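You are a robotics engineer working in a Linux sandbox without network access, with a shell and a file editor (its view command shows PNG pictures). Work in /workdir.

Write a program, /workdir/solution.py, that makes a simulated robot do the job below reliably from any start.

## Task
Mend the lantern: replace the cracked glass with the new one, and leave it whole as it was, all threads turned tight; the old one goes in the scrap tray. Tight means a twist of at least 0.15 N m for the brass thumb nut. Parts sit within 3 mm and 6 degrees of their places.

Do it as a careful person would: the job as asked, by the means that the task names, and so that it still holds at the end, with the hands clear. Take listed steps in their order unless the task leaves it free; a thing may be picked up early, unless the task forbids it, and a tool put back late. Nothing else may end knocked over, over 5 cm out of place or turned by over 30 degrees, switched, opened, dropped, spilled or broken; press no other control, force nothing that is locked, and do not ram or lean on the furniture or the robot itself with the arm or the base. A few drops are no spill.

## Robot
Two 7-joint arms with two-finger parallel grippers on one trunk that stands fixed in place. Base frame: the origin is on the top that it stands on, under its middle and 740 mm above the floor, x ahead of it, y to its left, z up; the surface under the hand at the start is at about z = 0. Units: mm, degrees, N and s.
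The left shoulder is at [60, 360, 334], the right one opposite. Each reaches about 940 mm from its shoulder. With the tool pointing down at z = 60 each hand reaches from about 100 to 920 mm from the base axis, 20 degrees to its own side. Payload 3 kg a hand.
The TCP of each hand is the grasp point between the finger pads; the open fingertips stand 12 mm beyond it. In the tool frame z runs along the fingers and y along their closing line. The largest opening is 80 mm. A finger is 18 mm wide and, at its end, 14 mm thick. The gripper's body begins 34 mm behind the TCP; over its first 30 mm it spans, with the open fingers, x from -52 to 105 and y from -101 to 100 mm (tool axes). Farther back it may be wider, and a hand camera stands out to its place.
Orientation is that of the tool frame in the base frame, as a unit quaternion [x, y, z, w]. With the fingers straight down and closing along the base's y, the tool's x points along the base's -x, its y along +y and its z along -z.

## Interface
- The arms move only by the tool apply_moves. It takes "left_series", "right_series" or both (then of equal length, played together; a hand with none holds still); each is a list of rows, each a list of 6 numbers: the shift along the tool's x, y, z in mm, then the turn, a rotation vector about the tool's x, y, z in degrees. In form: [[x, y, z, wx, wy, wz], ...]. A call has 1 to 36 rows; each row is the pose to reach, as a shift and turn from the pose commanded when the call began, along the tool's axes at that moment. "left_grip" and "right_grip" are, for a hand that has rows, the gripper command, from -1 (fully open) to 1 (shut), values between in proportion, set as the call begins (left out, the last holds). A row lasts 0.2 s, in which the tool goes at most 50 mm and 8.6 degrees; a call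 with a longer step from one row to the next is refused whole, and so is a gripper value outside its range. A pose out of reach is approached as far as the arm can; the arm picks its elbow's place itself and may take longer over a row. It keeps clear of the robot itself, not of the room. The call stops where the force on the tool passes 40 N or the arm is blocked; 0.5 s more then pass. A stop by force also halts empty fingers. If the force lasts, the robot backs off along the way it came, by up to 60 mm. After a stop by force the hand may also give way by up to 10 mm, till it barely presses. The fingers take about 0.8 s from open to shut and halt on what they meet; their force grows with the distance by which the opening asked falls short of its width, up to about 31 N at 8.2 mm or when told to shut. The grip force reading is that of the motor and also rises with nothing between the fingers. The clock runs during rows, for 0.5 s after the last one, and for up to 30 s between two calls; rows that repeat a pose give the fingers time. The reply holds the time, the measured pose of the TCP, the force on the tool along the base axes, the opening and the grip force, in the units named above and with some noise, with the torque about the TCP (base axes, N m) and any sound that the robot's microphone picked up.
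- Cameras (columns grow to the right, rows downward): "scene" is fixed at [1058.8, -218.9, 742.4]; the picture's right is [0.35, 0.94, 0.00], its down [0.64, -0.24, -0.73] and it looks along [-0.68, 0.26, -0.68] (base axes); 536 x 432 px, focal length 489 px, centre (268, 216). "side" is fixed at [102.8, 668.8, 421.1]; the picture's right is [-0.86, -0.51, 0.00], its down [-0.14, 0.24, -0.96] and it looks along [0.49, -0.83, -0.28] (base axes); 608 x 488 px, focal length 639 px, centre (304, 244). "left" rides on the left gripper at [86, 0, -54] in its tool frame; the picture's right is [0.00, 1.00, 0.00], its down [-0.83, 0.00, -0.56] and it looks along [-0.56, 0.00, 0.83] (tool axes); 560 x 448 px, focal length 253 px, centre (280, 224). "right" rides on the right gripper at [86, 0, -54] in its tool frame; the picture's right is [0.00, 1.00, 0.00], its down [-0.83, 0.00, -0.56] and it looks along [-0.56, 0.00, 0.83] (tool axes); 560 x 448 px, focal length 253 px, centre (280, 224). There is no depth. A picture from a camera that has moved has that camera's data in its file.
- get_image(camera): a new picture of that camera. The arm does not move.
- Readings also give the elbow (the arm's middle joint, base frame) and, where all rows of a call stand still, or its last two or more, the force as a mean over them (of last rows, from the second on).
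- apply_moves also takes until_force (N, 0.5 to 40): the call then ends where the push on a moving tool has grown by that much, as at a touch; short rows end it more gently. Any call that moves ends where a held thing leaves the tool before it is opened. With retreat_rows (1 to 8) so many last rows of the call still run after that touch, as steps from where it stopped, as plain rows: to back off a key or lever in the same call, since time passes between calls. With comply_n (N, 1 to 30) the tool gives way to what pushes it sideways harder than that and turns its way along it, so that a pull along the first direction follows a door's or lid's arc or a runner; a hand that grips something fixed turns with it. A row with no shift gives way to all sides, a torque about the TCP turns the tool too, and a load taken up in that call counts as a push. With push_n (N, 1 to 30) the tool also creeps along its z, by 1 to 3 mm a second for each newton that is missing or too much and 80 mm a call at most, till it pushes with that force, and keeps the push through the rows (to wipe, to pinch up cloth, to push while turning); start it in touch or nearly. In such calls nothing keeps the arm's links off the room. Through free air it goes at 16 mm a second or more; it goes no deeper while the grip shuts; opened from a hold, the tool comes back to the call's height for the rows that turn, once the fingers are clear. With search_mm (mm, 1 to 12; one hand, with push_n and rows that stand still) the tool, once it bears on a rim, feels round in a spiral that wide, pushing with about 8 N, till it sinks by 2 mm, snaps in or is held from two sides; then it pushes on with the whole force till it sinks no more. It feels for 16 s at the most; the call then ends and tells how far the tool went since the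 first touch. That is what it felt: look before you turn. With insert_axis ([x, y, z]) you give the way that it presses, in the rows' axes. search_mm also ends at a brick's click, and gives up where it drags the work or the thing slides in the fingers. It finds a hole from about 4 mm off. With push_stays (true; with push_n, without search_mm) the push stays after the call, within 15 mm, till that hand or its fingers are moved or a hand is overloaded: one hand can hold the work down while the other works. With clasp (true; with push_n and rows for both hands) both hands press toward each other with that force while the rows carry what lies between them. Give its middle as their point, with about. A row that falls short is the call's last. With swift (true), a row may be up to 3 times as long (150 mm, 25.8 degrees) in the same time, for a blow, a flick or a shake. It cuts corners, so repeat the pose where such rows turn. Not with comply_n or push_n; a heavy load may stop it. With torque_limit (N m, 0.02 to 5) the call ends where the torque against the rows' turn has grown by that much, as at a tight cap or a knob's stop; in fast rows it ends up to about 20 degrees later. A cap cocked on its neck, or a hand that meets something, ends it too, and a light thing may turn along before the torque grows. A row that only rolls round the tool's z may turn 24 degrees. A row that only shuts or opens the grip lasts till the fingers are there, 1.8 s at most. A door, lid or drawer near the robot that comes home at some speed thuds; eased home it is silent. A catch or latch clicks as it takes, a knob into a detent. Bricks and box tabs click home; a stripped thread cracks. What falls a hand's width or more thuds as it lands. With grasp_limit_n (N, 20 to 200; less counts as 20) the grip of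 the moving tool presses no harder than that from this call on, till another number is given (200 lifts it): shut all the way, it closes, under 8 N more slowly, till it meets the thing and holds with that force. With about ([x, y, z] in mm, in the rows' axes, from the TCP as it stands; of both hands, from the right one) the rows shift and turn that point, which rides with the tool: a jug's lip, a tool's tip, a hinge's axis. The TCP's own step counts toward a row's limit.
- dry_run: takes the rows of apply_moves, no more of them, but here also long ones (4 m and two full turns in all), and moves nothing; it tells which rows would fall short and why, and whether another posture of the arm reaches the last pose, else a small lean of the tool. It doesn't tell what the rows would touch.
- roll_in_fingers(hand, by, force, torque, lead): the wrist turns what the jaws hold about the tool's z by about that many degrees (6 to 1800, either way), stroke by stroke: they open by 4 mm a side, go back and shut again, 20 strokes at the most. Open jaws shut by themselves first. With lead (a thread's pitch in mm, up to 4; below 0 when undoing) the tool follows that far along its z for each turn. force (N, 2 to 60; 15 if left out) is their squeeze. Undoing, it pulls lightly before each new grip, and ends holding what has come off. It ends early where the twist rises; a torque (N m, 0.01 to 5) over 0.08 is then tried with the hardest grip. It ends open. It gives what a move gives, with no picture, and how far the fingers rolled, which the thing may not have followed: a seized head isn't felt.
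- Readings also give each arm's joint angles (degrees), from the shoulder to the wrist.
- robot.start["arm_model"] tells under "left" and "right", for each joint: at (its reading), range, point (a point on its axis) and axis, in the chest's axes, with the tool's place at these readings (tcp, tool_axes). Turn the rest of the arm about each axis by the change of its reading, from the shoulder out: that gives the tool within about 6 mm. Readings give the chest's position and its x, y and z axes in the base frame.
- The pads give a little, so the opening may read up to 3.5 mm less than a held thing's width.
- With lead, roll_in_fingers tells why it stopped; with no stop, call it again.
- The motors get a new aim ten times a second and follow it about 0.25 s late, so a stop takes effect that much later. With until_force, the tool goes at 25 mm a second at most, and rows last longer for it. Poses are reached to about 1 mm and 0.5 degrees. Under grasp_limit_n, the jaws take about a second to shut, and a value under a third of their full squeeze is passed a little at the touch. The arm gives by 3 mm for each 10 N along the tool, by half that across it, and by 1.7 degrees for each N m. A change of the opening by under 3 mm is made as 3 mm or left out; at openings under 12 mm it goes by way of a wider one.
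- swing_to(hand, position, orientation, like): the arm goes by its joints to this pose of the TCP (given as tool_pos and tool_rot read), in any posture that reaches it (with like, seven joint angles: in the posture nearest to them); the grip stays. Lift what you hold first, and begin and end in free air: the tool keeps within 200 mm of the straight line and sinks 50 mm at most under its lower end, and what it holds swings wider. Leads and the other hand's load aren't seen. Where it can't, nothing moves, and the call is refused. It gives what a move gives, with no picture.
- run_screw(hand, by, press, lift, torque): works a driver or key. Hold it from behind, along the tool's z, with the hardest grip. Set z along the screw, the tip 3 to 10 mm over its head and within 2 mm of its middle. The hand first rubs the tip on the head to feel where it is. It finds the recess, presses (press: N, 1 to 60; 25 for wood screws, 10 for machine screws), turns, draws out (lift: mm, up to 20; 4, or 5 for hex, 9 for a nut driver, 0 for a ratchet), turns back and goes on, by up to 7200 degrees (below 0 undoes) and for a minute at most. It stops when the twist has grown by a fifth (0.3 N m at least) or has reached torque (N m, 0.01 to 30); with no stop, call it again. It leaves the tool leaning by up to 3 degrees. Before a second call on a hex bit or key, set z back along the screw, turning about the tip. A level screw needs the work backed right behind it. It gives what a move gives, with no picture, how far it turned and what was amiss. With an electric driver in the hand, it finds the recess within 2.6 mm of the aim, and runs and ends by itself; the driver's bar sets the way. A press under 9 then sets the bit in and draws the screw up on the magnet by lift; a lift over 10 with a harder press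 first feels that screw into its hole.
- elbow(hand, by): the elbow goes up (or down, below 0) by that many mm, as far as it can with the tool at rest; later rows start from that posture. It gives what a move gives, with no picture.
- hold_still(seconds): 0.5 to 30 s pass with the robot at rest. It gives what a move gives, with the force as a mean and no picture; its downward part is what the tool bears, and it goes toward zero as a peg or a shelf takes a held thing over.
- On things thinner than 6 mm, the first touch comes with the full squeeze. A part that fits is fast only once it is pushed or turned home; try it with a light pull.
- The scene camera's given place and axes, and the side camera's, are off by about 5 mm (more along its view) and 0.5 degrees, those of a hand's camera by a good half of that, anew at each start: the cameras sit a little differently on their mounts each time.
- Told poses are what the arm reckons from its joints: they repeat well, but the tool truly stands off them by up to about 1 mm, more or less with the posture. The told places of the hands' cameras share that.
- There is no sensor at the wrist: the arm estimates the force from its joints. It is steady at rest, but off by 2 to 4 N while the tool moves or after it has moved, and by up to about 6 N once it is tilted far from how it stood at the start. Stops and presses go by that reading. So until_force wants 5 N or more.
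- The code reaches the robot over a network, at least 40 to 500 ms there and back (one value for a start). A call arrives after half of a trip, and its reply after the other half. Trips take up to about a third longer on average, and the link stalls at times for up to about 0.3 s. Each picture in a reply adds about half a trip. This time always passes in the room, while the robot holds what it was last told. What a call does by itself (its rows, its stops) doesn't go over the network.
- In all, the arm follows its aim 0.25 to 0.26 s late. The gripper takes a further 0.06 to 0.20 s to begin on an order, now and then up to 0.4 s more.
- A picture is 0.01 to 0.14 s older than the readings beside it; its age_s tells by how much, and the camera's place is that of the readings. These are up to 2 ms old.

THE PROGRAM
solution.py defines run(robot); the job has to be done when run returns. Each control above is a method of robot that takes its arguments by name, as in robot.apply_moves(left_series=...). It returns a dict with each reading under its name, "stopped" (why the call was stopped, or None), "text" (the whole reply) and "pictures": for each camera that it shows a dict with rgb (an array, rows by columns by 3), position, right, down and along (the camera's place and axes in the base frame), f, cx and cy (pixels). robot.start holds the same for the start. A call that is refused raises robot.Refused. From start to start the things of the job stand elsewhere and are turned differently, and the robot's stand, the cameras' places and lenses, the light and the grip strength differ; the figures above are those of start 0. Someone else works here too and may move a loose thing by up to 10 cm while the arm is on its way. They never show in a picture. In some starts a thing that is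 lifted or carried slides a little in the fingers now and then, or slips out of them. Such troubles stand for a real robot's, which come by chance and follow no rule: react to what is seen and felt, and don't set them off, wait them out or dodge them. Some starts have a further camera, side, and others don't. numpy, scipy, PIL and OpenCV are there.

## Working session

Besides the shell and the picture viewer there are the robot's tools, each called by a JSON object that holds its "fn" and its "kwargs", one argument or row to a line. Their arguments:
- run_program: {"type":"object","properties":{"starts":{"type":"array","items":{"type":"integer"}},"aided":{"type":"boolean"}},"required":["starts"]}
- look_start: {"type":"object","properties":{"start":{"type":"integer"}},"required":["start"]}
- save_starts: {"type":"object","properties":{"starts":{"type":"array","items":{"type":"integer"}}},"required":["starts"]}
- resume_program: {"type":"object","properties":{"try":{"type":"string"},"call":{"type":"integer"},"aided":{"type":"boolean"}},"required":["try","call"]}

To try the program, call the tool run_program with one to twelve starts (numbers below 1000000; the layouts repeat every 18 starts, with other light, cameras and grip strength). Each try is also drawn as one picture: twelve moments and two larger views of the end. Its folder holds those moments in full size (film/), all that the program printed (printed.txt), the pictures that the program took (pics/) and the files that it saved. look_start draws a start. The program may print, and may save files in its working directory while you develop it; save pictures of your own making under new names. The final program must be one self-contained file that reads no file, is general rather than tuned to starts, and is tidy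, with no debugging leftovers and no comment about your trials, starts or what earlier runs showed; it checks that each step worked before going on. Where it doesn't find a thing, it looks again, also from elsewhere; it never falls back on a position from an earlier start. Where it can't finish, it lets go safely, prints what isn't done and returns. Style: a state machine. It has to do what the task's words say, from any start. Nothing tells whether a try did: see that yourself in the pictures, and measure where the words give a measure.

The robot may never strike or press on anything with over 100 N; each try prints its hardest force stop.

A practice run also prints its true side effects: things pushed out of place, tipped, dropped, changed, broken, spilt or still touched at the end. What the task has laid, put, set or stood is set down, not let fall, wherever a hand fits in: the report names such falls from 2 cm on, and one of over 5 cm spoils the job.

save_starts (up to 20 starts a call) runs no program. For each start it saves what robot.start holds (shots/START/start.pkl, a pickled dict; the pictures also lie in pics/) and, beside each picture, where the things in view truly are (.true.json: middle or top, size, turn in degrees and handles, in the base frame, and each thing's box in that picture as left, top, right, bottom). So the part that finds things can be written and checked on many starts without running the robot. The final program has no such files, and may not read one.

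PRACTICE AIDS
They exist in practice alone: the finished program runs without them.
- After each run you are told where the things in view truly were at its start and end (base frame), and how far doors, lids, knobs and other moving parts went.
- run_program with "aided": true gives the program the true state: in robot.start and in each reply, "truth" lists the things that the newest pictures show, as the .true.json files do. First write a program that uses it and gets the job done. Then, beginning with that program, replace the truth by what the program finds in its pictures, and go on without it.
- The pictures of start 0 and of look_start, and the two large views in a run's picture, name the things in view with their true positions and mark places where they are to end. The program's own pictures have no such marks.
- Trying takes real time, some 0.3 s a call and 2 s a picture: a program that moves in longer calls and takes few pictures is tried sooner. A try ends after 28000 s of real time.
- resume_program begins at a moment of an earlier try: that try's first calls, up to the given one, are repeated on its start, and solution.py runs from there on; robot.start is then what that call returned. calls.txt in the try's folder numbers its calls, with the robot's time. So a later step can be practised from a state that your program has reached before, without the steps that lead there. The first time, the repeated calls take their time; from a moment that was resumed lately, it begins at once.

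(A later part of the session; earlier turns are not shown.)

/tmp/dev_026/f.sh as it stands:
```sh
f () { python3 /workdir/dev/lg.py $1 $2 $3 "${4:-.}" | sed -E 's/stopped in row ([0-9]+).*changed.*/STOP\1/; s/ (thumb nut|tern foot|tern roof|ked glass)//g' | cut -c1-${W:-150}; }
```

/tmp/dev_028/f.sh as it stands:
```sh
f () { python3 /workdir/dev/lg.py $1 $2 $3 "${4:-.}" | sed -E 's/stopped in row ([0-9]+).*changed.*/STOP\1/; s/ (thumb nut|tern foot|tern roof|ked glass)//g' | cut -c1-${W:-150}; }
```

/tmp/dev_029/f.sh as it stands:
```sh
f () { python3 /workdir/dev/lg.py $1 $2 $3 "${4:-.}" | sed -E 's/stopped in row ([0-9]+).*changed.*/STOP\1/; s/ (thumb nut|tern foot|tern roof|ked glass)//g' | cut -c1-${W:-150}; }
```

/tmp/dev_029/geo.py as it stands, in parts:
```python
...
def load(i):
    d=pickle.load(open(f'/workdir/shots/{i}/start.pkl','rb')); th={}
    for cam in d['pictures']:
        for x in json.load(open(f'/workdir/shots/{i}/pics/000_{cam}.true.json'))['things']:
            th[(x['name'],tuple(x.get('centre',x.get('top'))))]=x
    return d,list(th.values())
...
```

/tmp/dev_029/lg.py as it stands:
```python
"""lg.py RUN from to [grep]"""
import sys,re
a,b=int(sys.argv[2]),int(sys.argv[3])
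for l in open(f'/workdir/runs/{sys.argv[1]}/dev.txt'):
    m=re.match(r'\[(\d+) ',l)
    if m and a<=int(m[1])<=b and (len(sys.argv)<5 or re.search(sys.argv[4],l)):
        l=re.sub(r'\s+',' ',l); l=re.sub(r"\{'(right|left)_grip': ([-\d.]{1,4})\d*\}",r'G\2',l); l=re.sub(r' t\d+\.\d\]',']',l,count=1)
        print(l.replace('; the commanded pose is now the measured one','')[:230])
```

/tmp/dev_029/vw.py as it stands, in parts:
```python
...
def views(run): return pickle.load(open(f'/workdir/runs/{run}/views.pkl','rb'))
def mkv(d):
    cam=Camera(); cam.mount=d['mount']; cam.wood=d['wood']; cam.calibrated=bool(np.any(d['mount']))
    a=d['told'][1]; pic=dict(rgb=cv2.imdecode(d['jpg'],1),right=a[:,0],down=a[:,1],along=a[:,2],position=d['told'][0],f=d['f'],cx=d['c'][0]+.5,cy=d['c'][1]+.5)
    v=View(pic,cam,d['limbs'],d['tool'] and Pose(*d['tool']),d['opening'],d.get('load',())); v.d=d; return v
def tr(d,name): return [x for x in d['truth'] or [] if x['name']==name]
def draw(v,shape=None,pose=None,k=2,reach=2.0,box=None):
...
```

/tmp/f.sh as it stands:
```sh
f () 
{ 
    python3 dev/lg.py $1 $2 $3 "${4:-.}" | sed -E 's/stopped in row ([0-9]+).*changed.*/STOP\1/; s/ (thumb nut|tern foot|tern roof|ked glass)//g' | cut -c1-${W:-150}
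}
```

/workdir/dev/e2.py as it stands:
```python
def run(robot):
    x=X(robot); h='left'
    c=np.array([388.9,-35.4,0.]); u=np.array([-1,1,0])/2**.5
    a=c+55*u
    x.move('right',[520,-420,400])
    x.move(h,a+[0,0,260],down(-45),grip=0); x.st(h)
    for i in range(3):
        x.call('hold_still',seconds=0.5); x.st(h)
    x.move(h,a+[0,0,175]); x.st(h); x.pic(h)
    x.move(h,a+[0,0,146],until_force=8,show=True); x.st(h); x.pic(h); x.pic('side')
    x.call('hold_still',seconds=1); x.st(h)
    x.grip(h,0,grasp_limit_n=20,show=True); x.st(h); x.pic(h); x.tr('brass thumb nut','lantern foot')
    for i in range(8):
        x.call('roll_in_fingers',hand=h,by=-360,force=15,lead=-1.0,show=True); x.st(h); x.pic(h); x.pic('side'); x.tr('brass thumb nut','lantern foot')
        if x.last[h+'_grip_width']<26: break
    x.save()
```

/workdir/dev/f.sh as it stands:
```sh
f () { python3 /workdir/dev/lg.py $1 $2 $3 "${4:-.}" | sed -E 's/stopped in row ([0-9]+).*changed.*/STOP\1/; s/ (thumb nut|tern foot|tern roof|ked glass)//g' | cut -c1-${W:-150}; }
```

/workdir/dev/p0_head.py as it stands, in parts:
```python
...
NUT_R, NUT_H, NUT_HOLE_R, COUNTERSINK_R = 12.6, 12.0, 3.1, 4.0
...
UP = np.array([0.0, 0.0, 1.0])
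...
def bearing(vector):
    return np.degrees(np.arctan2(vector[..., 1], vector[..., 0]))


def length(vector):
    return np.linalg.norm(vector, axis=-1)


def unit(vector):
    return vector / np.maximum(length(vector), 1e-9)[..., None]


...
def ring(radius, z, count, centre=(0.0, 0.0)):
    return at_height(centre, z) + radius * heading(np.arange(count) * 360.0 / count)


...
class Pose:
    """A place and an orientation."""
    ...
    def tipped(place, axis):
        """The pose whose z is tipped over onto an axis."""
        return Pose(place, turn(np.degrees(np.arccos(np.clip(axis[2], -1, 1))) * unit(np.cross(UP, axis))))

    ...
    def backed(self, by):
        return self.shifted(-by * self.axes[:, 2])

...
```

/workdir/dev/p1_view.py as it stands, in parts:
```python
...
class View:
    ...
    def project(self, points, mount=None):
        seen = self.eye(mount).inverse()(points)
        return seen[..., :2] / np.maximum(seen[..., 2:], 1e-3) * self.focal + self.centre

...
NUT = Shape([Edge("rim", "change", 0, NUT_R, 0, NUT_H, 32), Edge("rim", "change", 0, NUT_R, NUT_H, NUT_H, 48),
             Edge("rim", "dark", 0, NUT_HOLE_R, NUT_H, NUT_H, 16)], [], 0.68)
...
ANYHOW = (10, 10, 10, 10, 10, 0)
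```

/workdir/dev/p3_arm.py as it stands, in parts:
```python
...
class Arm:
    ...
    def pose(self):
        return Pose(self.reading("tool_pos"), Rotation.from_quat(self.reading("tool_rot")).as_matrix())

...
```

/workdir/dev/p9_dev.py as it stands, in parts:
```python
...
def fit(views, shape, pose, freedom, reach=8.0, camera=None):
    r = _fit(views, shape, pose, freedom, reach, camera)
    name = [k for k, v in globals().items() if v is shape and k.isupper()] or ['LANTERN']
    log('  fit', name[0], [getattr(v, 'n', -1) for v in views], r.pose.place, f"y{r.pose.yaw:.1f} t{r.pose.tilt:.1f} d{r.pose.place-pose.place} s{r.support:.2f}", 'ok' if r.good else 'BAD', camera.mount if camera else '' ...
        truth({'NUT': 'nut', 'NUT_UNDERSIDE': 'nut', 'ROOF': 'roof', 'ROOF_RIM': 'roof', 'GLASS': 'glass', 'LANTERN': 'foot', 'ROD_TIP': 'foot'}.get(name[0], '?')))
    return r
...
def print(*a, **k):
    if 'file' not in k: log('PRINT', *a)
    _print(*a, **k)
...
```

```bash
cd /workdir; . dev/f.sh; W=150 f 031_start6 493 580 '.' | grep -v "dry l\|  fit" | head -50; W=190 f 031_start151 768 790 '.' | head -40
```

```text
[505] l 36 G-1.0 [ 55.7 -91. 260.3] y-123.3 tilt0.1 e-59 F[0.7, -2.8, -1.0] Tz0.24 w80.0 g0.1 
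[506] l 8 G-1.0 [ 55.1 -91.6 449.4] y-123.3 tilt0.2 e-85 F[1.1, -0.8, -1.4] Tz0.15 w80.0 g0.1 
[509] l 10 G-1.0 [ 109.7 -113.4 449.5] y-178.3 tilt0.5 e-99 F[0.5, -0.9, -0.5] Tz0.15 w80.0 g0.0 
[566] guesses nut [81, 82] ['[196.6 61.4 7.5] t5 s0.83', '[197.1 55.6 23.8] t9 s0.83'] [190.0, 59.0, 6.0] y-36.0 t0 | [583.0, 99.0, 6.0] y-111.0 t0 
[567] l 2 [ 109.6 -113.4 449.4] y-178.3 tilt0.5 e-99 F[0.6, -1.0, -0.7] Tz0.16 w80.0 g0.0 
[568] l 0 [336.4 689.5 399.8] y50.1 tilt0.1 e35 F[1.0, -0.6, -1.6] Tz0.19 w80.0 g0.0 
[570] r 32 G-1.0 [197.2 61. 139.3] y-217.9 tilt0.3 e20 F[-1.2, 0.2, -0.5] Tz-0.03 w79.9 g0.0 
[573] r 12 G-1.0 [197.3 60.7 139.1] y72.0 tilt0.3 e17 F[-0.3, -0.1, 0.9] Tz0.05 w79.9 g0.2 
[576] r 12 G-1.0 [197.2 60.9 139.4] y1.9 tilt0.1 e14 F[-0.4, 0.0, -0.4] Tz0.01 w79.9 g0.1 
[577] guesses nut [83, 84, 85] ['[189.7 59.5 8.5] t12 s1.00'] [190.0, 59.0, 6.0] y-36.0 t0 | [583.0, 99.0, 6.0] y-111.0 t0 
[577] guesses nut [83, 84, 85] ['[189.8 59.4 6. ] t0 s1.00'] [190.0, 59.0, 6.0] y-36.0 t0 | [583.0, 99.0, 6.0] y-111.0 t0 
[577] fit NUT [83, 84, 85] [190.2 59.8 -0.1] y0.0 t0.0 d[-6.4 -1.7 -1.6] s0.92 ok [190.0, 59.0, 6.0] y-36.0 t0 | [583.0, 99.0, 6.0] y-111.0 t0 
[577] fit NUT_UNDERSIDE [83, 84, 85] [190.2 59.7 -0.1] y0.0 t0.0 d[-6.4 -1.7 -1.6] s0.00 BAD [190.0, 59.0, 6.0] y-36.0 t0 | [583.0, 99.0, 6.0] y-111.0
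[577] fit NUT [83, 84, 85] [190.2 59.8 -0.1] y0.0 t0.0 d[ 0.5 0.3 -2.6] s0.92 ok [190.0, 59.0, 6.0] y-36.0 t0 | [583.0, 99.0, 6.0] y-111.0 t0 
[577] fit NUT_UNDERSIDE [83, 84, 85] [190.2 59.7 -0.1] y0.0 t0.0 d[ 0.5 0.3 -2.6] s0.00 BAD [190.0, 59.0, 6.0] y-36.0 t0 | [583.0, 99.0, 6.0] y-111.0 
[577] fit NUT [83, 84, 85] [190.2 59.8 -0.1] y0.0 t0.0 d[ 0.3 0.3 -0.1] s0.93 ok [190.0, 59.0, 6.0] y-36.0 t0 | [583.0, 99.0, 6.0] y-111.0 t0 
[577] fit NUT_UNDERSIDE [83, 84, 85] [190.2 59.7 -0.1] y0.0 t0.0 d[ 0.3 0.3 -0.1] s0.00 BAD [190.0, 59.0, 6.0] y-36.0 t0 | [583.0, 99.0, 6.0] y-111.0 
[577] fit NUT [83] [189.8 60.3 -0.8] y-0.0 t1.1 d[-0.4 0.5 -0.7] s0.94 ok [190.0, 59.0, 6.0] y-36.0 t0 | [583.0, 99.0, 6.0] y-111.0 t0 
[577] fit NUT_UNDERSIDE [83] [189.8 60.3 -0.8] y-0.0 t1.1 d[-0.4 0.5 -0.7] s0.00 BAD [190.0, 59.0, 6.0] y-36.0 t0 | [583.0, 99.0, 6.0] y-111.0 t0 
[577] fit NUT [84] [190.3 60. -0.9] y-0.0 t0.2 d[ 0.1 0.2 -0.8] s0.94 ok [190.0, 59.0, 6.0] y-36.0 t0 | [583.0, 99.0, 6.0] y-111.0 t0 
[577] fit NUT_UNDERSIDE [84] [190.5 60. -1.1] y-0.0 t1.1 d[ 0.3 0.3 -1. ] s0.00 BAD [190.0, 59.0, 6.0] y-36.0 t0 | [583.0, 99.0, 6.0] y-111.0 t0 
[577] fit NUT [85] [195.3 59.8 -3.7] y0.1 t18.3 d[ 5.1 0. -3.6] s0.99 ok [190.0, 59.0, 6.0] y-36.0 t0 | [583.0, 99.0, 6.0] y-111.0 t0 
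[577] fit NUT_UNDERSIDE [85] [195.2 59.6 -3.5] y-0.1 t18.5 d[ 5.1 -0.1 -3.5] s0.00 BAD [190.0, 59.0, 6.0] y-36.0 t0 | [583.0, 99.0, 6.0] y-111.0 t0 
[577] PRINT noted nut TABLE [190.2 59.8 6. ] tilt 0 axis 0 [190.0, 59.0, 6.0] y-36.0 t0 | [583.0, 99.0, 6.0] y-111.0 t0 
[577] STATE PICK_UP roof dry 119 real 846 cpu 20 
[579] r 16 G0.03 [461.8 -35.2 240.2] y44.2 tilt0.1 e2 F[-0.8, 0.5, -1.0] Tz-0.09 w38.8 g0.2 
[580] fit LANTERN [86] [460.2 -34.1 0. ] y-228.3 t0.0 d[-1.3 0.7 0. ] s0.69 ok [462.0, -36.0, 71.0] y135.0 t0 
[768] r 13 [246.8 317.9 191.1] y23.8 tilt0.6 e78 F[-0.2, -1.2, -1.6] Tz-0.03 w54.6 g30.9 
[769] fit GLASS [100] [247. 318.9 92.8] y23.8 t0.4 d[ 1.1 0.1 -0.6] s0.18 BAD glass [242.0, 321.0, 133.0] y-53.0 t6 | [352.0, 514.0, 59.0] y-174.0 t0 
[769] best_fit 23 of 33 
[769] fit GLASS [100] [281.2 333.7 88.5] y23.7 t23.4 d[-1. -1.1 0.7] s0.36 BAD glass [242.0, 321.0, 133.0] y-53.0 t6 | [352.0, 514.0, 59.0] y-174.0 t0 
[769] PRINT SEAT_GLASS: the new glass has slid in the fingers 
[771] r 3 {'until_force': 15.0} [246. 317.9 201.7] y23.9 tilt0.6 e77 F[1.5, 1.0, 0.0] Tz-0.11 w54.6 g31.2 
[771] STATE PUT_ASIDE new glass dry 261 real 1421 cpu 25 
[773] r 36 [149.2 89.1 123.8] y-5.0 tilt0.3 e39 F[3.9, 1.7, -1.2] Tz0.0 w54.6 g30.5 
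[774] r 2 [149.4 89.3 123.9] y-5.0 tilt0.2 e39 F[3.9, 1.8, -1.3] Tz-0.01 w54.6 g30.7 
[775] fit GLASS [101] [154.3 88.1 23.7] y-5.0 t1.0 d[ 5.4 -1. -2.6] s0.26 BAD glass [147.0, 94.0, 65.0] y-82.0 t5 | [352.0, 514.0, 59.0] y-174.0 t0 
[775] best_fit 22 of 33 
[775] fit GLASS [101] [190.8 85.1 26.8] y-5.1 t28.1 d[-6.8 0.3 1.6] s0.36 BAD glass [147.0, 94.0, 65.0] y-82.0 t5 | [352.0, 514.0, 59.0] y-174.0 t0 
[776] r 2 [149.5 89.3 125. ] y-5.0 tilt0.3 e38 F[1.5, 2.1, -0.8] Tz-0.08 w54.6 g30.8 
[777] r 6 {'until_force': 7.0} [149.3 89.2 115.7] y-5.0 tilt0.3 e44 F[-0.9, -1.9, -1.4] Tz0.01 w54.4 g30.8 stopped in row 5 (right hand): the force on the tool passed its limit at 40 N (the 
[778] fit GLASS [102] [146.8 88.4 16.9] y-5.0 t1.6 d[-2.2 -0.6 -1.1] s0.31 BAD glass [147.0, 94.0, 57.0] y-82.0 t5 | [352.0, 514.0, 59.0] y-174.0 t0 
[778] best_fit 27 of 33 
[778] fit GLASS [102] [150.4 88.5 2. ] y-5.0 t0.7 d[ 1.4 -0.4 -2.2] s0.38 BAD glass [147.0, 94.0, 57.0] y-82.0 t5 | [352.0, 514.0, 59.0] y-174.0 t0 
[779] r 31 {'until_force': 6.0} [149.3 89.5 115.7] y-5.0 tilt0.3 e44 F[0.1, 0.8, 0.7] Tz0.04 w54.4 g30.7 STOP4
[780] r 1 G-0.8 [149.8 88.8 115.7] y-5.0 tilt0.3 e44 F[1.2, 0.7, -0.1] Tz0.04 w74.4 g0.2 
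[781] r 8 [149. 89.4 189. ] y-5.0 tilt0.3 e-9 F[-1.3, 1.7, 0.6] Tz-0.21 w74.4 g0.1 
[782] fit GLASS [103] [146.8 97.9 0. ] y-5.0 t0.0 d[-2.2 8.7 0. ] s0.76 ok glass [147.0, 98.0, 55.0] y-82.0 t0 | [352.0, 514.0, 59.0] y-174.0 t0 
[782] STATE PICK_UP new glass dry 262 real 1446 cpu 27 
[784] r 15 G-1.0 [147.1 97.2 172.6] y67.3 tilt0.3 e7 F[-0.4, -0.6, 1.4] Tz0.03 w79.6 g0.0 
[785] fit GLASS [104] [147.2 97.9 0. ] y-5.0 t0.0 d[ 0.4 -0.1 0. ] s0.82 ok glass [147.0, 98.0, 55.0] y-82.0 t0 | [352.0, 514.0, 59.0] y-174.0 t0 
[786] r 2 [146.9 98. 171.4] y67.3 tilt0.3 e9 F[-0.1, 1.5, 1.0] Tz-0.06 w79.6 g0.0 
[787] r 2 [147.2 98.2 172.4] y67.3 tilt0.3 e9 F[0.3, 1.0, 2.0] Tz-0.08 w79.6 g0.0 
[788] r 2 [147.4 98.1 171.2] y67.3 tilt0.3 e9 F[-1.2, -0.1, 2.8] Tz-0.02 w79.6 g0.1 
[789] r 16 {'until_force': 7.0} [147. 98.4 96.6] y67.3 tilt0.3 e55 F[0.1, -0.2, 2.9] Tz0.02 w79.6 g0.1 
[790] fit GLASS [105] [147.2 97.7 0. ] y-5.0 t0.0 d[-0. -0.1 0. ] s0.84 ok glass [147.0, 98.0, 55.0] y-82.0 t0 | [352.0, 514.0, 59.0] y-174.0 t0 
```

```bash
cd /workdir; ls -la runs/031_start223/*.pkl runs/031_start6/*.pkl runs/031_start210/*.pkl; for r in 223 6 210; do echo == $r; grep "guesses nut\|noted nut" runs/031_start$r/dev.txt | cut -c1-210 | awk '!/t0 s1.00/' | head -40 | grep -A0 "noted\|guesses" | sed 's/thumb nut//g' | cut -c1-200 | head -24; done
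```

```text
-rw-r--r-- 1 agent agent 30258897 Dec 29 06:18 runs/031_start210/snaps.pkl
-rw-r--r-- 1 agent agent 55050857 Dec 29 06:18 runs/031_start210/views.pkl
-rw-r--r-- 1 agent agent 19781106 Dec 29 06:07 runs/031_start223/snaps.pkl
-rw-r--r-- 1 agent agent 27468510 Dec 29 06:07 runs/031_start223/views.pkl
-rw-r--r-- 1 agent agent 37257728 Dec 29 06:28 runs/031_start6/snaps.pkl
-rw-r--r-- 1 agent agent 67720280 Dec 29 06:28 runs/031_start6/views.pkl
== 223
[241 t320.2]   guesses nut [34, 35, 36] ['[283.5 356.  139. ] t83 s0.85', '[230.  382.8  13.4] t80 s0.34', '[238.5 394.5  12.8] t88 s0.28']  [284.0, 355.0, 145.0] y-98.0 t51 |  [209.0, 278.0, 
[241 t320.2]   guesses nut [34, 35, 36] ['[226.5 385.5   6. ] t0 s0.31', '[234.7 401.3   6. ] t0 s0.23', '[350.8 351.    6. ] t0 s0.19']  [284.0, 355.0, 145.0] y-98.0 t51 |  [209.0, 278.0, 137
[248 t339.0] PRINT noted nut ASTRAY [283.5 356.  139. ] tilt 83 axis -56  [284.0, 355.0, 145.0] y-98.0 t51 |  [209.0, 278.0, 137.0] y-137.0 t0
[259 t352.1]   guesses nut [39, 40, 41] ['[283.7 355.5 139.5] t88 s0.87', '[231.3 383.5  12.8] t39 s0.32', '[300.3 367.2  94.6] t68 s0.27']  [284.0, 355.0, 145.0] y-98.0 t51 |  [209.0, 278.0, 
[259 t352.1]   guesses nut [39, 40, 41] ['[230.  385.9   6. ] t0 s0.30', '[235.5 400.6   6. ] t0 s0.21', '[354.5 355.4   6. ] t0 s0.19']  [284.0, 355.0, 145.0] y-98.0 t51 |  [209.0, 278.0, 137
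[265 t366.4] PRINT noted nut ASTRAY [283.7 355.5 139.5] tilt 88 axis 107  [284.0, 355.0, 145.0] y-98.0 t51 |  [209.0, 278.0, 137.0] y-137.0 t0
[276 t383.1]   guesses nut [44, 45, 46] ['[284.3 357.7 137.2] t82 s0.84', '[300.2 366.9  94.6] t67 s0.30', '[239.1 399.2  13.5] t79 s0.29']  [284.0, 355.0, 145.0] y-98.0 t51 |  [209.0, 278.0, 
[276 t383.1]   guesses nut [44, 45, 46] ['[230.1 385.2   6. ] t0 s0.32', '[236.8 399.9   6. ] t0 s0.22', '[353. 353.   6.] t0 s0.19']  [284.0, 355.0, 145.0] y-98.0 t51 |  [209.0, 278.0, 137.0]
[299 t407.4] PRINT noted nut ASTRAY [284.3 357.7 137.2] tilt 82 axis -49  [284.0, 355.0, 145.0] y-98.0 t51 |  [209.0, 278.0, 137.0] y-137.0 t0
[310 t424.1]   guesses nut [49, 50, 51] ['[283.  355.7 139.3] t73 s0.90', '[231.3 383.4  12.6] t90 s0.34', '[240.2 398.9  16.3] t88 s0.28']  [284.0, 355.0, 145.0] y-98.0 t51 |  [209.0, 278.0, 
[310 t424.1]   guesses nut [49, 50, 51] ['[229.  386.6   6. ] t0 s0.31', '[235.8 401.7   6. ] t0 s0.23', '[350.6 350.8   6. ] t0 s0.19']  [284.0, 355.0, 145.0] y-98.0 t51 |  [209.0, 278.0, 137
[354 t452.6] PRINT noted nut ASTRAY [283.  355.7 139.3] tilt 73 axis 157  [284.0, 355.0, 145.0] y-98.0 t51 |  [209.0, 278.0, 137.0] y-137.0 t0
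[422 t496.4]   guesses nut [54, 55, 56] ['[283.8 354.4 138.1] t70 s0.81', '[241.7 397.7  18.7] t82 s0.29', '[345.2 327.8  12.8] t19 s0.21']  [284.0, 355.0, 145.0] y-98.0 t51 |  [209.0, 278.0, 
[422 t496.4]   guesses nut [54, 55, 56] ['[235.7 399.    6. ] t0 s0.25', '[323.9 327.6   6. ] t0 s0.18', '[347.1 326.2   6. ] t0 s0.17']  [284.0, 355.0, 145.0] y-98.0 t51 |  [209.0, 278.0, 137
[482 t546.6] PRINT noted nut ASTRAY [283.8 354.4 138.1] tilt 70 axis 175  [284.0, 355.0, 145.0] y-98.0 t51 |  [209.0, 278.0, 137.0] y-137.0 t0
[493 t566.2]   guesses nut [60, 61, 62] ['[282.9 355.4 140.8] t79 s0.86', '[230.3 383.3  12.8] t88 s0.33', '[238.4 397.6  14.3] t86 s0.29']  [284.0, 355.0, 145.0] y-98.0 t51 |  [209.0, 278.0, 
[493 t566.2]   guesses nut [60, 61, 62] ['[227.3 386.3   6. ] t0 s0.31', '[235.2 399.6   6. ] t0 s0.23', '[350.4 351.2   6. ] t0 s0.19']  [284.0, 355.0, 145.0] y-98.0 t51 |  [209.0, 278.0, 137
[499 t582.9] PRINT noted nut ASTRAY [282.9 355.4 140.8] tilt 79 axis 161  [284.0, 355.0, 145.0] y-98.0 t51 |  [209.0, 278.0, 137.0] y-137.0 t0
[510 t601.2]   guesses nut [65, 66, 67] ['[283.  355.2 140.1] t20 s0.85', '[230.7 382.9  13. ] t86 s0.33', '[301.1 367.1  92.3] t70 s0.28']  [284.0, 355.0, 145.0] y-98.0 t51 |  [209.0, 278.0, 
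[510 t601.2]   guesses nut [65, 66, 67] ['[228.8 385.3   6. ] t0 s0.31', '[236.4 401.6   6. ] t0 s0.23', '[301.1 408.4   6. ] t0 s0.20']  [284.0, 355.0, 145.0] y-98.0 t51 |  [209.0, 278.0, 137
[510 t601.2] PRINT noted nut ASTRAY [283.  355.2 140.1] tilt 20 axis -75  [284.0, 355.0, 145.0] y-98.0 t51 |  [209.0, 278.0, 137.0] y-137.0 t0
[521 t620.8]   guesses nut [68, 69, 70] ['[282.5 354.9 139.4] t20 s0.86', '[231.8 383.2  14. ] t65 s0.32', '[302.4 361.9  96.6] t7 s0.24']  [284.0, 355.0, 145.0] y-98.0 t51 |  [209.0, 278.0, 1
[521 t620.8]   guesses nut [68, 69, 70] ['[229.7 385.9   6. ] t0 s0.32', '[236.5 400.7   6. ] t0 s0.23', '[350.4 351.1   6. ] t0 s0.19']  [284.0, 355.0, 145.0] y-98.0 t51 |  [209.0, 278.0, 137
[521 t620.8] PRINT noted nut ASTRAY [282.5 354.9 139.4] tilt 20 axis -70  [284.0, 355.0, 145.0] y-98.0 t51 |  [209.0, 278.0, 137.0] y-137.0 t0
== 6
[166 t235.6]   guesses nut [28, 29, 30] ['[422.2   6.5 145. ] t32 s1.00', '[405.3  34.7  77.5] t8 s0.22', '[389.6  47.9  25.7] t81 s0.19']  [499.0, -74.0, 137.0] y134.0 t0 |  [422.0, 5.0, 143.
[166 t235.6]   guesses nut [28, 29, 30] ['[453.8  48.9   6. ] t0 s0.18', '[384.5  53.9   6. ] t0 s0.17', '[406.9  65.2   6. ] t0 s0.17']  [499.0, -74.0, 137.0] y134.0 t0 |  [422.0, 5.0, 143.0]
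[166 t235.6] PRINT noted nut LANTERN [422.3   6.  142.8] tilt 0 axis 0  [499.0, -74.0, 137.0] y134.0 t0 |  [422.0, 5.0, 143.0] y-167.0 t0
[218 t312.1]   guesses nut [37, 38, 39] ['[419.5  10.  143.4] t34 s0.92', '[414.1  21.4 108.8] t80 s0.40', '[402.9  33.2  79.1] t28 s0.25']  [499.0, -74.0, 137.0] y134.0 t0 |  [419.0, 9.0, 144
[218 t312.1]   guesses nut [37, 38, 39] ['[462.7  43.8   6. ] t0 s0.21', '[387.3  57.3   6. ] t0 s0.20', '[400.2  63.3   6. ] t0 s0.19']  [499.0, -74.0, 137.0] y134.0 t0 |  [419.0, 9.0, 144.0]
[218 t312.1] PRINT noted nut ASTRAY [419.5  10.  143.4] tilt 34 axis 112  [499.0, -74.0, 137.0] y134.0 t0 |  [419.0, 9.0, 144.0] y178.0 t42
[247 t368.2]   guesses nut [42, 43, 44] ['[581.1  99.9   6.7] t3 s0.98', '[495.9 -59.5 151.5] t23 s0.38', '[ 522.6 -169.6   22.2] t80 s0.33']  [499.0, -74.0, 137.0] y134.0 t0 |  [583.0, 99.0, 
[256 t380.4]   guesses nut [45, 46, 47] ['[582.5  99.9   8. ] t9 s1.00']  [499.0, -74.0, 137.0] y134.0 t0 |  [583.0, 99.0, 6.0] y-111.0 t0
[256 t380.4] PRINT noted nut TABLE [582.5  99.8   6. ] tilt 0 axis 0  [499.0, -74.0, 137.0] y134.0 t0 |  [583.0, 99.0, 6.0] y-111.0 t0
[415 t603.4]   guesses nut [69, 70, 71] ['[500.3 -68.7 137.3] t13 s0.86', '[542.6 -51.7  20.2] t81 s0.23', '[524.5 -88.   27.6] t89 s0.18']  [500.0, -71.0, 144.0] y159.0 t42 |  [583.0, 99.0, 6
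[415 t603.4]   guesses nut [69, 70, 71] ['[548.5 -45.7   6. ] t0 s0.19', '[540.6 -27.1   6. ] t0 s0.18', '[ 544.9 -113.9    6. ] t0 s0.18']  [500.0, -71.0, 144.0] y159.0 t42 |  [583.0, 99.0, 6
[415 t603.4] PRINT noted nut ASTRAY [500.3 -68.7 137.3] tilt 13 axis -94  [500.0, -71.0, 144.0] y159.0 t42 |  [583.0, 99.0, 6.0] y-111.0 t0
[438 t638.2]   guesses nut [72, 73, 74] ['[500.5 -70.1 139.1] t69 s0.82', '[549.  -45.8  20.9] t59 s0.26', '[537.  -48.8  31.1] t65 s0.23']  [501.0, -70.0, 144.0] y129.0 t42 |  [583.0, 99.0, 6
[438 t638.2]   guesses nut [72, 73, 74] ['[558.7 -41.1   6. ] t0 s0.20', '[ 546.3 -117.1    6. ] t0 s0.18', '[545.6 -39.9   6. ] t0 s0.18']  [501.0, -70.0, 144.0] y129.0 t42 |  [583.0, 99.0, 6
[444 t650.5] PRINT noted nut ASTRAY [500.5 -70.1 139.1] tilt 69 axis -2  [501.0, -70.0, 144.0] y129.0 t42 |  [583.0, 99.0, 6.0] y-111.0 t0
[455 t664.3]   guesses nut [77, 78, 79] ['[501.9 -68.9 140. ] t22 s0.81', '[528.2 -60.6  73. ] t88 s0.26', '[547.1 -47.5  29.2] t82 s0.25']  [501.0, -70.0, 144.0] y129.0 t42 |  [583.0, 99.0, 6
[455 t664.3]   guesses nut [77, 78, 79] ['[549.9 -41.4   6. ] t0 s0.19', '[ 545.3 -116.6    6. ] t0 s0.18', '[544.2 -26.6   6. ] t0 s0.17']  [501.0, -70.0, 144.0] y129.0 t42 |  [583.0, 99.0, 6
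[455 t664.3] PRINT noted nut ASTRAY [501.9 -68.9 140. ] tilt 22 axis -161  [501.0, -70.0, 144.0] y129.0 t42 |  [583.0, 99.0, 6.0] y-111.0 t0
[478 t715.4]   guesses nut [] []  [190.0, 59.0, 6.0] y-36.0 t0 |  [583.0, 99.0, 6.0] y-111.0 t0
[480 t717.4]   guesses nut [] []  [190.0, 59.0, 6.0] y-36.0 t0 |  [583.0, 99.0, 6.0] y-111.0 t0
[484 t721.0]   guesses nut [] []  [190.0, 59.0, 6.0] y-36.0 t0 |  [583.0, 99.0, 6.0] y-111.0 t0
[488 t724.6]   guesses nut [] []  [190.0, 59.0, 6.0] y-36.0 t0 |  [583.0, 99.0, 6.0] y-111.0 t0
[566 t742.3]   guesses nut [81, 82] ['[196.6  61.4   7.5] t5 s0.83', '[197.1  55.6  23.8] t9 s0.83']  [190.0, 59.0, 6.0] y-36.0 t0 |  [583.0, 99.0, 6.0] y-111.0 t0
[577 t777.2]   guesses nut [83, 84, 85] ['[189.7  59.5   8.5] t12 s1.00']  [190.0, 59.0, 6.0] y-36.0 t0 |  [583.0, 99.0, 6.0] y-111.0 t0
== 210
[199 t339.9]   guesses nut [30, 31, 32] ['[345.3   3.3 144.7] t26 s1.00', '[334.6  18.1  97.8] t19 s0.23', '[372.5  36.2  67.7] t7 s0.23']  [426.0, -72.0, 137.0] y137.0 t0 |  [346.0, 3.0, 143.
[199 t339.9]   guesses nut [30, 31, 32] ['[383.4  65.7   6. ] t0 s0.16', '[323.8  63.5   6. ] t0 s0.16', '[374.   54.3   6. ] t0 s0.16']  [426.0, -72.0, 137.0] y137.0 t0 |  [346.0, 3.0, 143.0]
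[199 t339.9] PRINT noted nut LANTERN [345.6   2.9 142.7] tilt 0 axis 0  [426.0, -72.0, 137.0] y137.0 t0 |  [346.0, 3.0, 143.0] y-77.0 t0
[252 t429.9]   guesses nut [39, 40, 41] ['[345.6   2.2 145. ] t26 s1.00', '[327.1  27.6  85.7] t12 s0.23', '[300.1  45.3  14.4] t78 s0.20']  [426.0, -72.0, 137.0] y137.0 t0 |  [346.0, 3.0, 143
[252 t429.9]   guesses nut [39, 40, 41] ['[302.2  52.3   6. ] t0 s0.18', '[377.3  59.8   6. ] t0 s0.17', '[399.4  50.6   6. ] t0 s0.16']  [426.0, -72.0, 137.0] y137.0 t0 |  [346.0, 3.0, 143.0]
[252 t429.9] PRINT noted nut LANTERN [345.1   2.5 143. ] tilt 0 axis 0  [426.0, -72.0, 137.0] y137.0 t0 |  [346.0, 3.0, 143.0] y-76.0 t0
[305 t522.0]   guesses nut [48, 49, 50] ['[344.7   2.5 144.8] t23 s1.00', '[324.6  32.1  75.6] t23 s0.23', '[370.7  45.7  15.7] t78 s0.19']  [426.0, -72.0, 137.0] y137.0 t0 |  [345.0, 3.0, 143
[305 t522.0]   guesses nut [48, 49, 50] ['[302.3  51.9   6. ] t0 s0.17', '[379.   61.4   6. ] t0 s0.17', '[319.   69.1   6. ] t0 s0.16']  [426.0, -72.0, 137.0] y137.0 t0 |  [345.0, 3.0, 143.0]
[305 t522.0] PRINT noted nut LANTERN [345.2   2.4 142.5] tilt 0 axis 0  [426.0, -72.0, 137.0] y137.0 t0 |  [345.0, 3.0, 143.0] y-78.0 t0
[489 t844.5]   guesses nut [78, 79, 80] ['[ 438.6 -132.8   13.7] t85 s0.63', '[545.4  73.6  25.3] t63 s0.58', '[566.2  86.6   6.1] t1 s0.25']  [439.0, -132.0, 12.0] y110.0 t90 |  [554.0, 84.0,
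[498 t859.8]   guesses nut [81, 82, 83] ['[ 438.2 -132.1   13.1] t85 s0.77']  [439.0, -132.0, 12.0] y110.0 t90 |  [554.0, 84.0, 6.0] y-38.0 t0
[498 t859.8]   guesses nut [81, 82, 83] ['[ 439.5 -131.2    6. ] t0 s0.63', '[488.6 -73.5   6. ] t0 s0.21']  [439.0, -132.0, 12.0] y110.0 t90 |  [554.0, 84.0, 6.0] y-38.0 t0
[502 t870.6] PRINT noted nut ASTRAY [ 438.2 -132.1   13.1] tilt 95 axis 27  [439.0, -132.0, 12.0] y110.0 t90 |  [554.0, 84.0, 6.0] y-38.0 t0
[514 t895.5]   guesses nut [85, 86, 87] ['[545.6  73.3  23.7] t88 s0.64', '[ 438.1 -132.9   13.4] t84 s0.57', '[552.8  95.8   7.3] t1 s0.26']  [439.0, -132.0, 12.0] y110.0 t90 |  [554.0, 84.0,
[523 t911.9]   guesses nut [88, 89, 90] ['[545.5  71.8  32.2] t78 s0.42', '[541.2  85.6  15. ] t74 s0.38', '[540.8  85.6  28.3] t85 s0.37']  [439.0, -132.0, 12.0] y110.0 t90 |  [554.0, 84.0, 6
[523 t911.9]   guesses nut [88, 89, 90] ['[546.9  93.9   6. ] t0 s0.27', '[561.2  93.3   6. ] t0 s0.25', '[563.1  74.9   6. ] t0 s0.23']  [439.0, -132.0, 12.0] y110.0 t90 |  [554.0, 84.0, 6.0]
[532 t929.3]   guesses nut [91, 92, 93] ['[ 439.3 -132.8   12.7] t89 s0.79']  [439.0, -132.0, 12.0] y110.0 t90 |  [554.0, 84.0, 6.0] y-38.0 t0
[532 t929.3]   guesses nut [91, 92, 93] ['[ 440.2 -132.5    6. ] t0 s0.60', '[489.3 -72.6   6. ] t0 s0.21']  [439.0, -132.0, 12.0] y110.0 t90 |  [554.0, 84.0, 6.0] y-38.0 t0
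[535 t938.9] PRINT noted nut ASTRAY [ 439.3 -132.8   12.7] tilt 91 axis 18  [439.0, -132.0, 12.0] y110.0 t90 |  [554.0, 84.0, 6.0] y-38.0 t0
[546 t961.2]   guesses nut [95, 96, 97] ['[550.3  71.   22.6] t82 s0.59', '[ 438.5 -132.5   13.9] t82 s0.57']  [439.0, -132.0, 12.0] y110.0 t90 |  [554.0, 84.0, 6.0] y-38.0 t0
[555 t977.3]   guesses nut [98, 99, 100] ['[544.4  74.4  33.6] t75 s0.44', '[541.   83.8  23.5] t65 s0.39', '[556.6  71.   19. ] t14 s0.30']  [439.0, -132.0, 12.0] y110.0 t90 |  [554.0, 84.0, 
[555 t977.3]   guesses nut [98, 99, 100] ['[547.6  94.3   6. ] t0 s0.27', '[563.4  91.3   6. ] t0 s0.24', '[563.4  75.2   6. ] t0 s0.23']  [439.0, -132.0, 12.0] y110.0 t90 |  [554.0, 84.0, 6.0
[564 t994.2]   guesses nut [101, 102, 103] ['[ 438.4 -131.3   12.7] t89 s0.80']  [439.0, -132.0, 12.0] y110.0 t90 |  [554.0, 84.0, 6.0] y-38.0 t0
[564 t994.2]   guesses nut [101, 102, 103] ['[ 439.5 -130.6    6. ] t0 s0.60', '[487.1 -74.2   6. ] t0 s0.21']  [439.0, -132.0, 12.0] y110.0 t90 |  [554.0, 84.0, 6.0] y-38.0 t0
```

```bash
cd /workdir; cat > dev/t5.py <<'E'
import sys; sys.path.insert(0,'/workdir/dev')
from vw import *
import time
C={'031_start223':[(34,(283.5,356,139)),(39,(283.7,355.5,139.5)),(44,(284.3,357.7,137.2)),(54,(283.8,354.4,138.1)),(65,(283,355.2,140.1))],
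 '031_start6':[(37,(419.5,10,143.4)),(69,(500.3,-68.7,137.3)),(72,(500.5,-70.1,139.1)),(77,(501.9,-68.9,140)),(28,(422.2,6.5,145)),(45,(582.5,99.9,8))],
 '031_start210':[(81,(438.2,-132.1,13.1)),(91,(439.3,-132.8,12.7)),(30,(345.3,3.3,144.7))]}
out=[]
for r,cs in C.items():
    V=views(r)
    for n,m in cs: out.append((r,n,m,V[n:n+3]))
pickle.dump(out,open('/tmp/cocked.pkl','wb'))
E
python3 dev/t5.py; cat > dev/t6.py <<'E'
import sys; sys.path.insert(0,'/workdir/dev')
from vw import *
import time
ims=[]
for r,n,m,ds in pickle.load(open('/tmp/cocked.pkl','rb')):
    vs=[mkv(d) for d in ds]; m=np.array(m); t=time.time()
    T=min(tr(ds[0],'thumb nut'),key=lambda x:length(np.array(x['centre'])-m))
    R=[]
    for tilt in (25,50):
      for a in ring(1,0,8):
        for dz in (0,5):
            p=Pose.tipped(m+dz*UP,unit(np.sin(np.radians(tilt))*a+np.cos(np.radians(tilt))*UP)).backed(NUT_H/2)
            R.append(fit(vs,NUT,p,ANYHOW))
    R.sort(key=lambda x:-x.support)
    print(r[4:],n,T['centre'],T['tilt'],f'{time.time()-t:.1f}s',' | '.join(f"{x.pose(6*UP)} t{x.pose.tilt:.0f} a{bearing(x.pose.axes[:,2]):.0f} s{x.support:.2f}{'ok' if x.good else ''}" for x in R[:3]))
    if n in (34,37,69,81):
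      for v in vs:
        c=v.project(m).astype(int); ims.append(draw(v,NUT,R[0].pose,5,box=(c[0]-32,c[1]-32,c[0]+32,c[1]+32)))
cv2.imwrite('v/a.png',np.vstack([np.hstack(ims[i:i+3]) for i in range(0,12,3)])[...,::-1])
E
python3 dev/t6.py
```

```text
Traceback (most recent call last):
  File "/workdir/dev/t6.py", line 7, in <module>
    T=min(tr(ds[0],'thumb nut'),key=lambda x:length(np.array(x['centre'])-m))
ValueError: min() iterable argument is empty
```

```bash
cd /workdir; sed -i "s/T=min(tr(ds\[0\],'thumb nut'),/T=min([x for d in ds for x in d['truth'] if 'nut' in x['name']],/" dev/t6.py; python3 dev/t6.py
```

```text
start223 34 [284.0, 355.0, 145.0] 51 0.9s [282.7 354.7 144.7] t52 a152 s0.93ok | [282.7 354.7 144.7] t52 a152 s0.93ok | [282.7 354.7 144.8] t52 a152 s0.93ok
start223 39 [284.0, 355.0, 145.0] 51 0.9s [282.8 355.  144.2] t52 a152 s0.92ok | [282.8 355.  144.2] t51 a152 s0.92ok | [282.8 354.9 144.2] t52 a152 s0.92ok
start223 44 [284.0, 355.0, 145.0] 51 0.9s [282.9 354.9 144. ] t51 a151 s0.93ok | [282.9 354.9 144. ] t51 a151 s0.93ok | [282.9 354.9 144. ] t51 a152 s0.93ok
start223 54 [284.0, 355.0, 145.0] 51 0.9s [282.8 354.9 144.5] t51 a151 s0.75ok | [282.9 354.9 144.5] t52 a152 s0.73ok | [282.9 354.8 144.4] t52 a151 s0.72ok
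start223 65 [284.0, 355.0, 145.0] 51 0.9s [282.7 354.8 144.5] t51 a152 s0.92ok | [282.7 354.8 144.5] t51 a152 s0.92ok | [282.7 354.8 144.5] t51 a152 s0.92ok
start6 37 [419.0, 9.0, 144.0] 42 0.9s [419.1   9.4 143.6] t42 a125 s0.95ok | [419.1   9.4 143.6] t42 a125 s0.93ok | [419.1   9.4 143.6] t42 a125 s0.93ok
start6 69 [500.0, -71.0, 144.0] 42 0.9s [499.4 -70.1 143.8] t42 a106 s0.96ok | [499.5 -70.  143.8] t42 a107 s0.96ok | [499.5 -70.  143.8] t42 a107 s0.96ok
start6 72 [501.0, -70.0, 144.0] 42 0.9s [501.1 -69.2 144. ] t42 a75 s0.95ok | [501.1 -69.2 143.9] t42 a75 s0.95ok | [501.1 -69.2 144. ] t42 a75 s0.95ok
start6 77 [501.0, -70.0, 144.0] 42 0.9s [501.3 -69.1 143.7] t42 a75 s0.97ok | [501.3 -69.1 143.7] t42 a75 s0.97ok | [501.3 -69.1 143.6] t42 a75 s0.96ok
start6 28 [422.0, 5.0, 143.0] 0 0.9s [422.3   6.  142.9] t0 a-14 s0.90ok | [422.4   6.  142.8] t1 a179 s0.88ok | [422.4   6.  142.8] t1 a-180 s0.88ok
start6 45 [583.0, 99.0, 6.0] 0 0.9s [582.5  99.8   5.8] t1 a-13 s0.92ok | [582.5  99.8   5.7] t0 a174 s0.92ok | [582.6  99.9   5.7] t1 a-121 s0.92ok
start210 81 [439.0, -132.0, 12.0] 90 0.9s [ 437.9 -137.2    6.8] t36 a142 s0.45 | [ 437.8 -130.5   10.7] t49 a-16 s0.42 | [ 437.9 -131.3    8.6] t39 a10 s0.40
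start210 91 [439.0, -132.0, 12.0] 90 0.9s [ 435.9 -132.    12.7] t55 a-14 s0.40 | [ 443.2 -128.1   11.5] t67 a-144 s0.40 | [ 444.1 -129.2   10.1] t64 a-152 s0.40
start210 30 [346.0, 3.0, 143.0] 0 0.9s [345.6   2.9 142.7] t0 a-156 s0.94ok | [345.6   2.9 142.7] t0 a-159 s0.94ok | [345.6   2.9 142.6] t0 a176 s0.94ok
```

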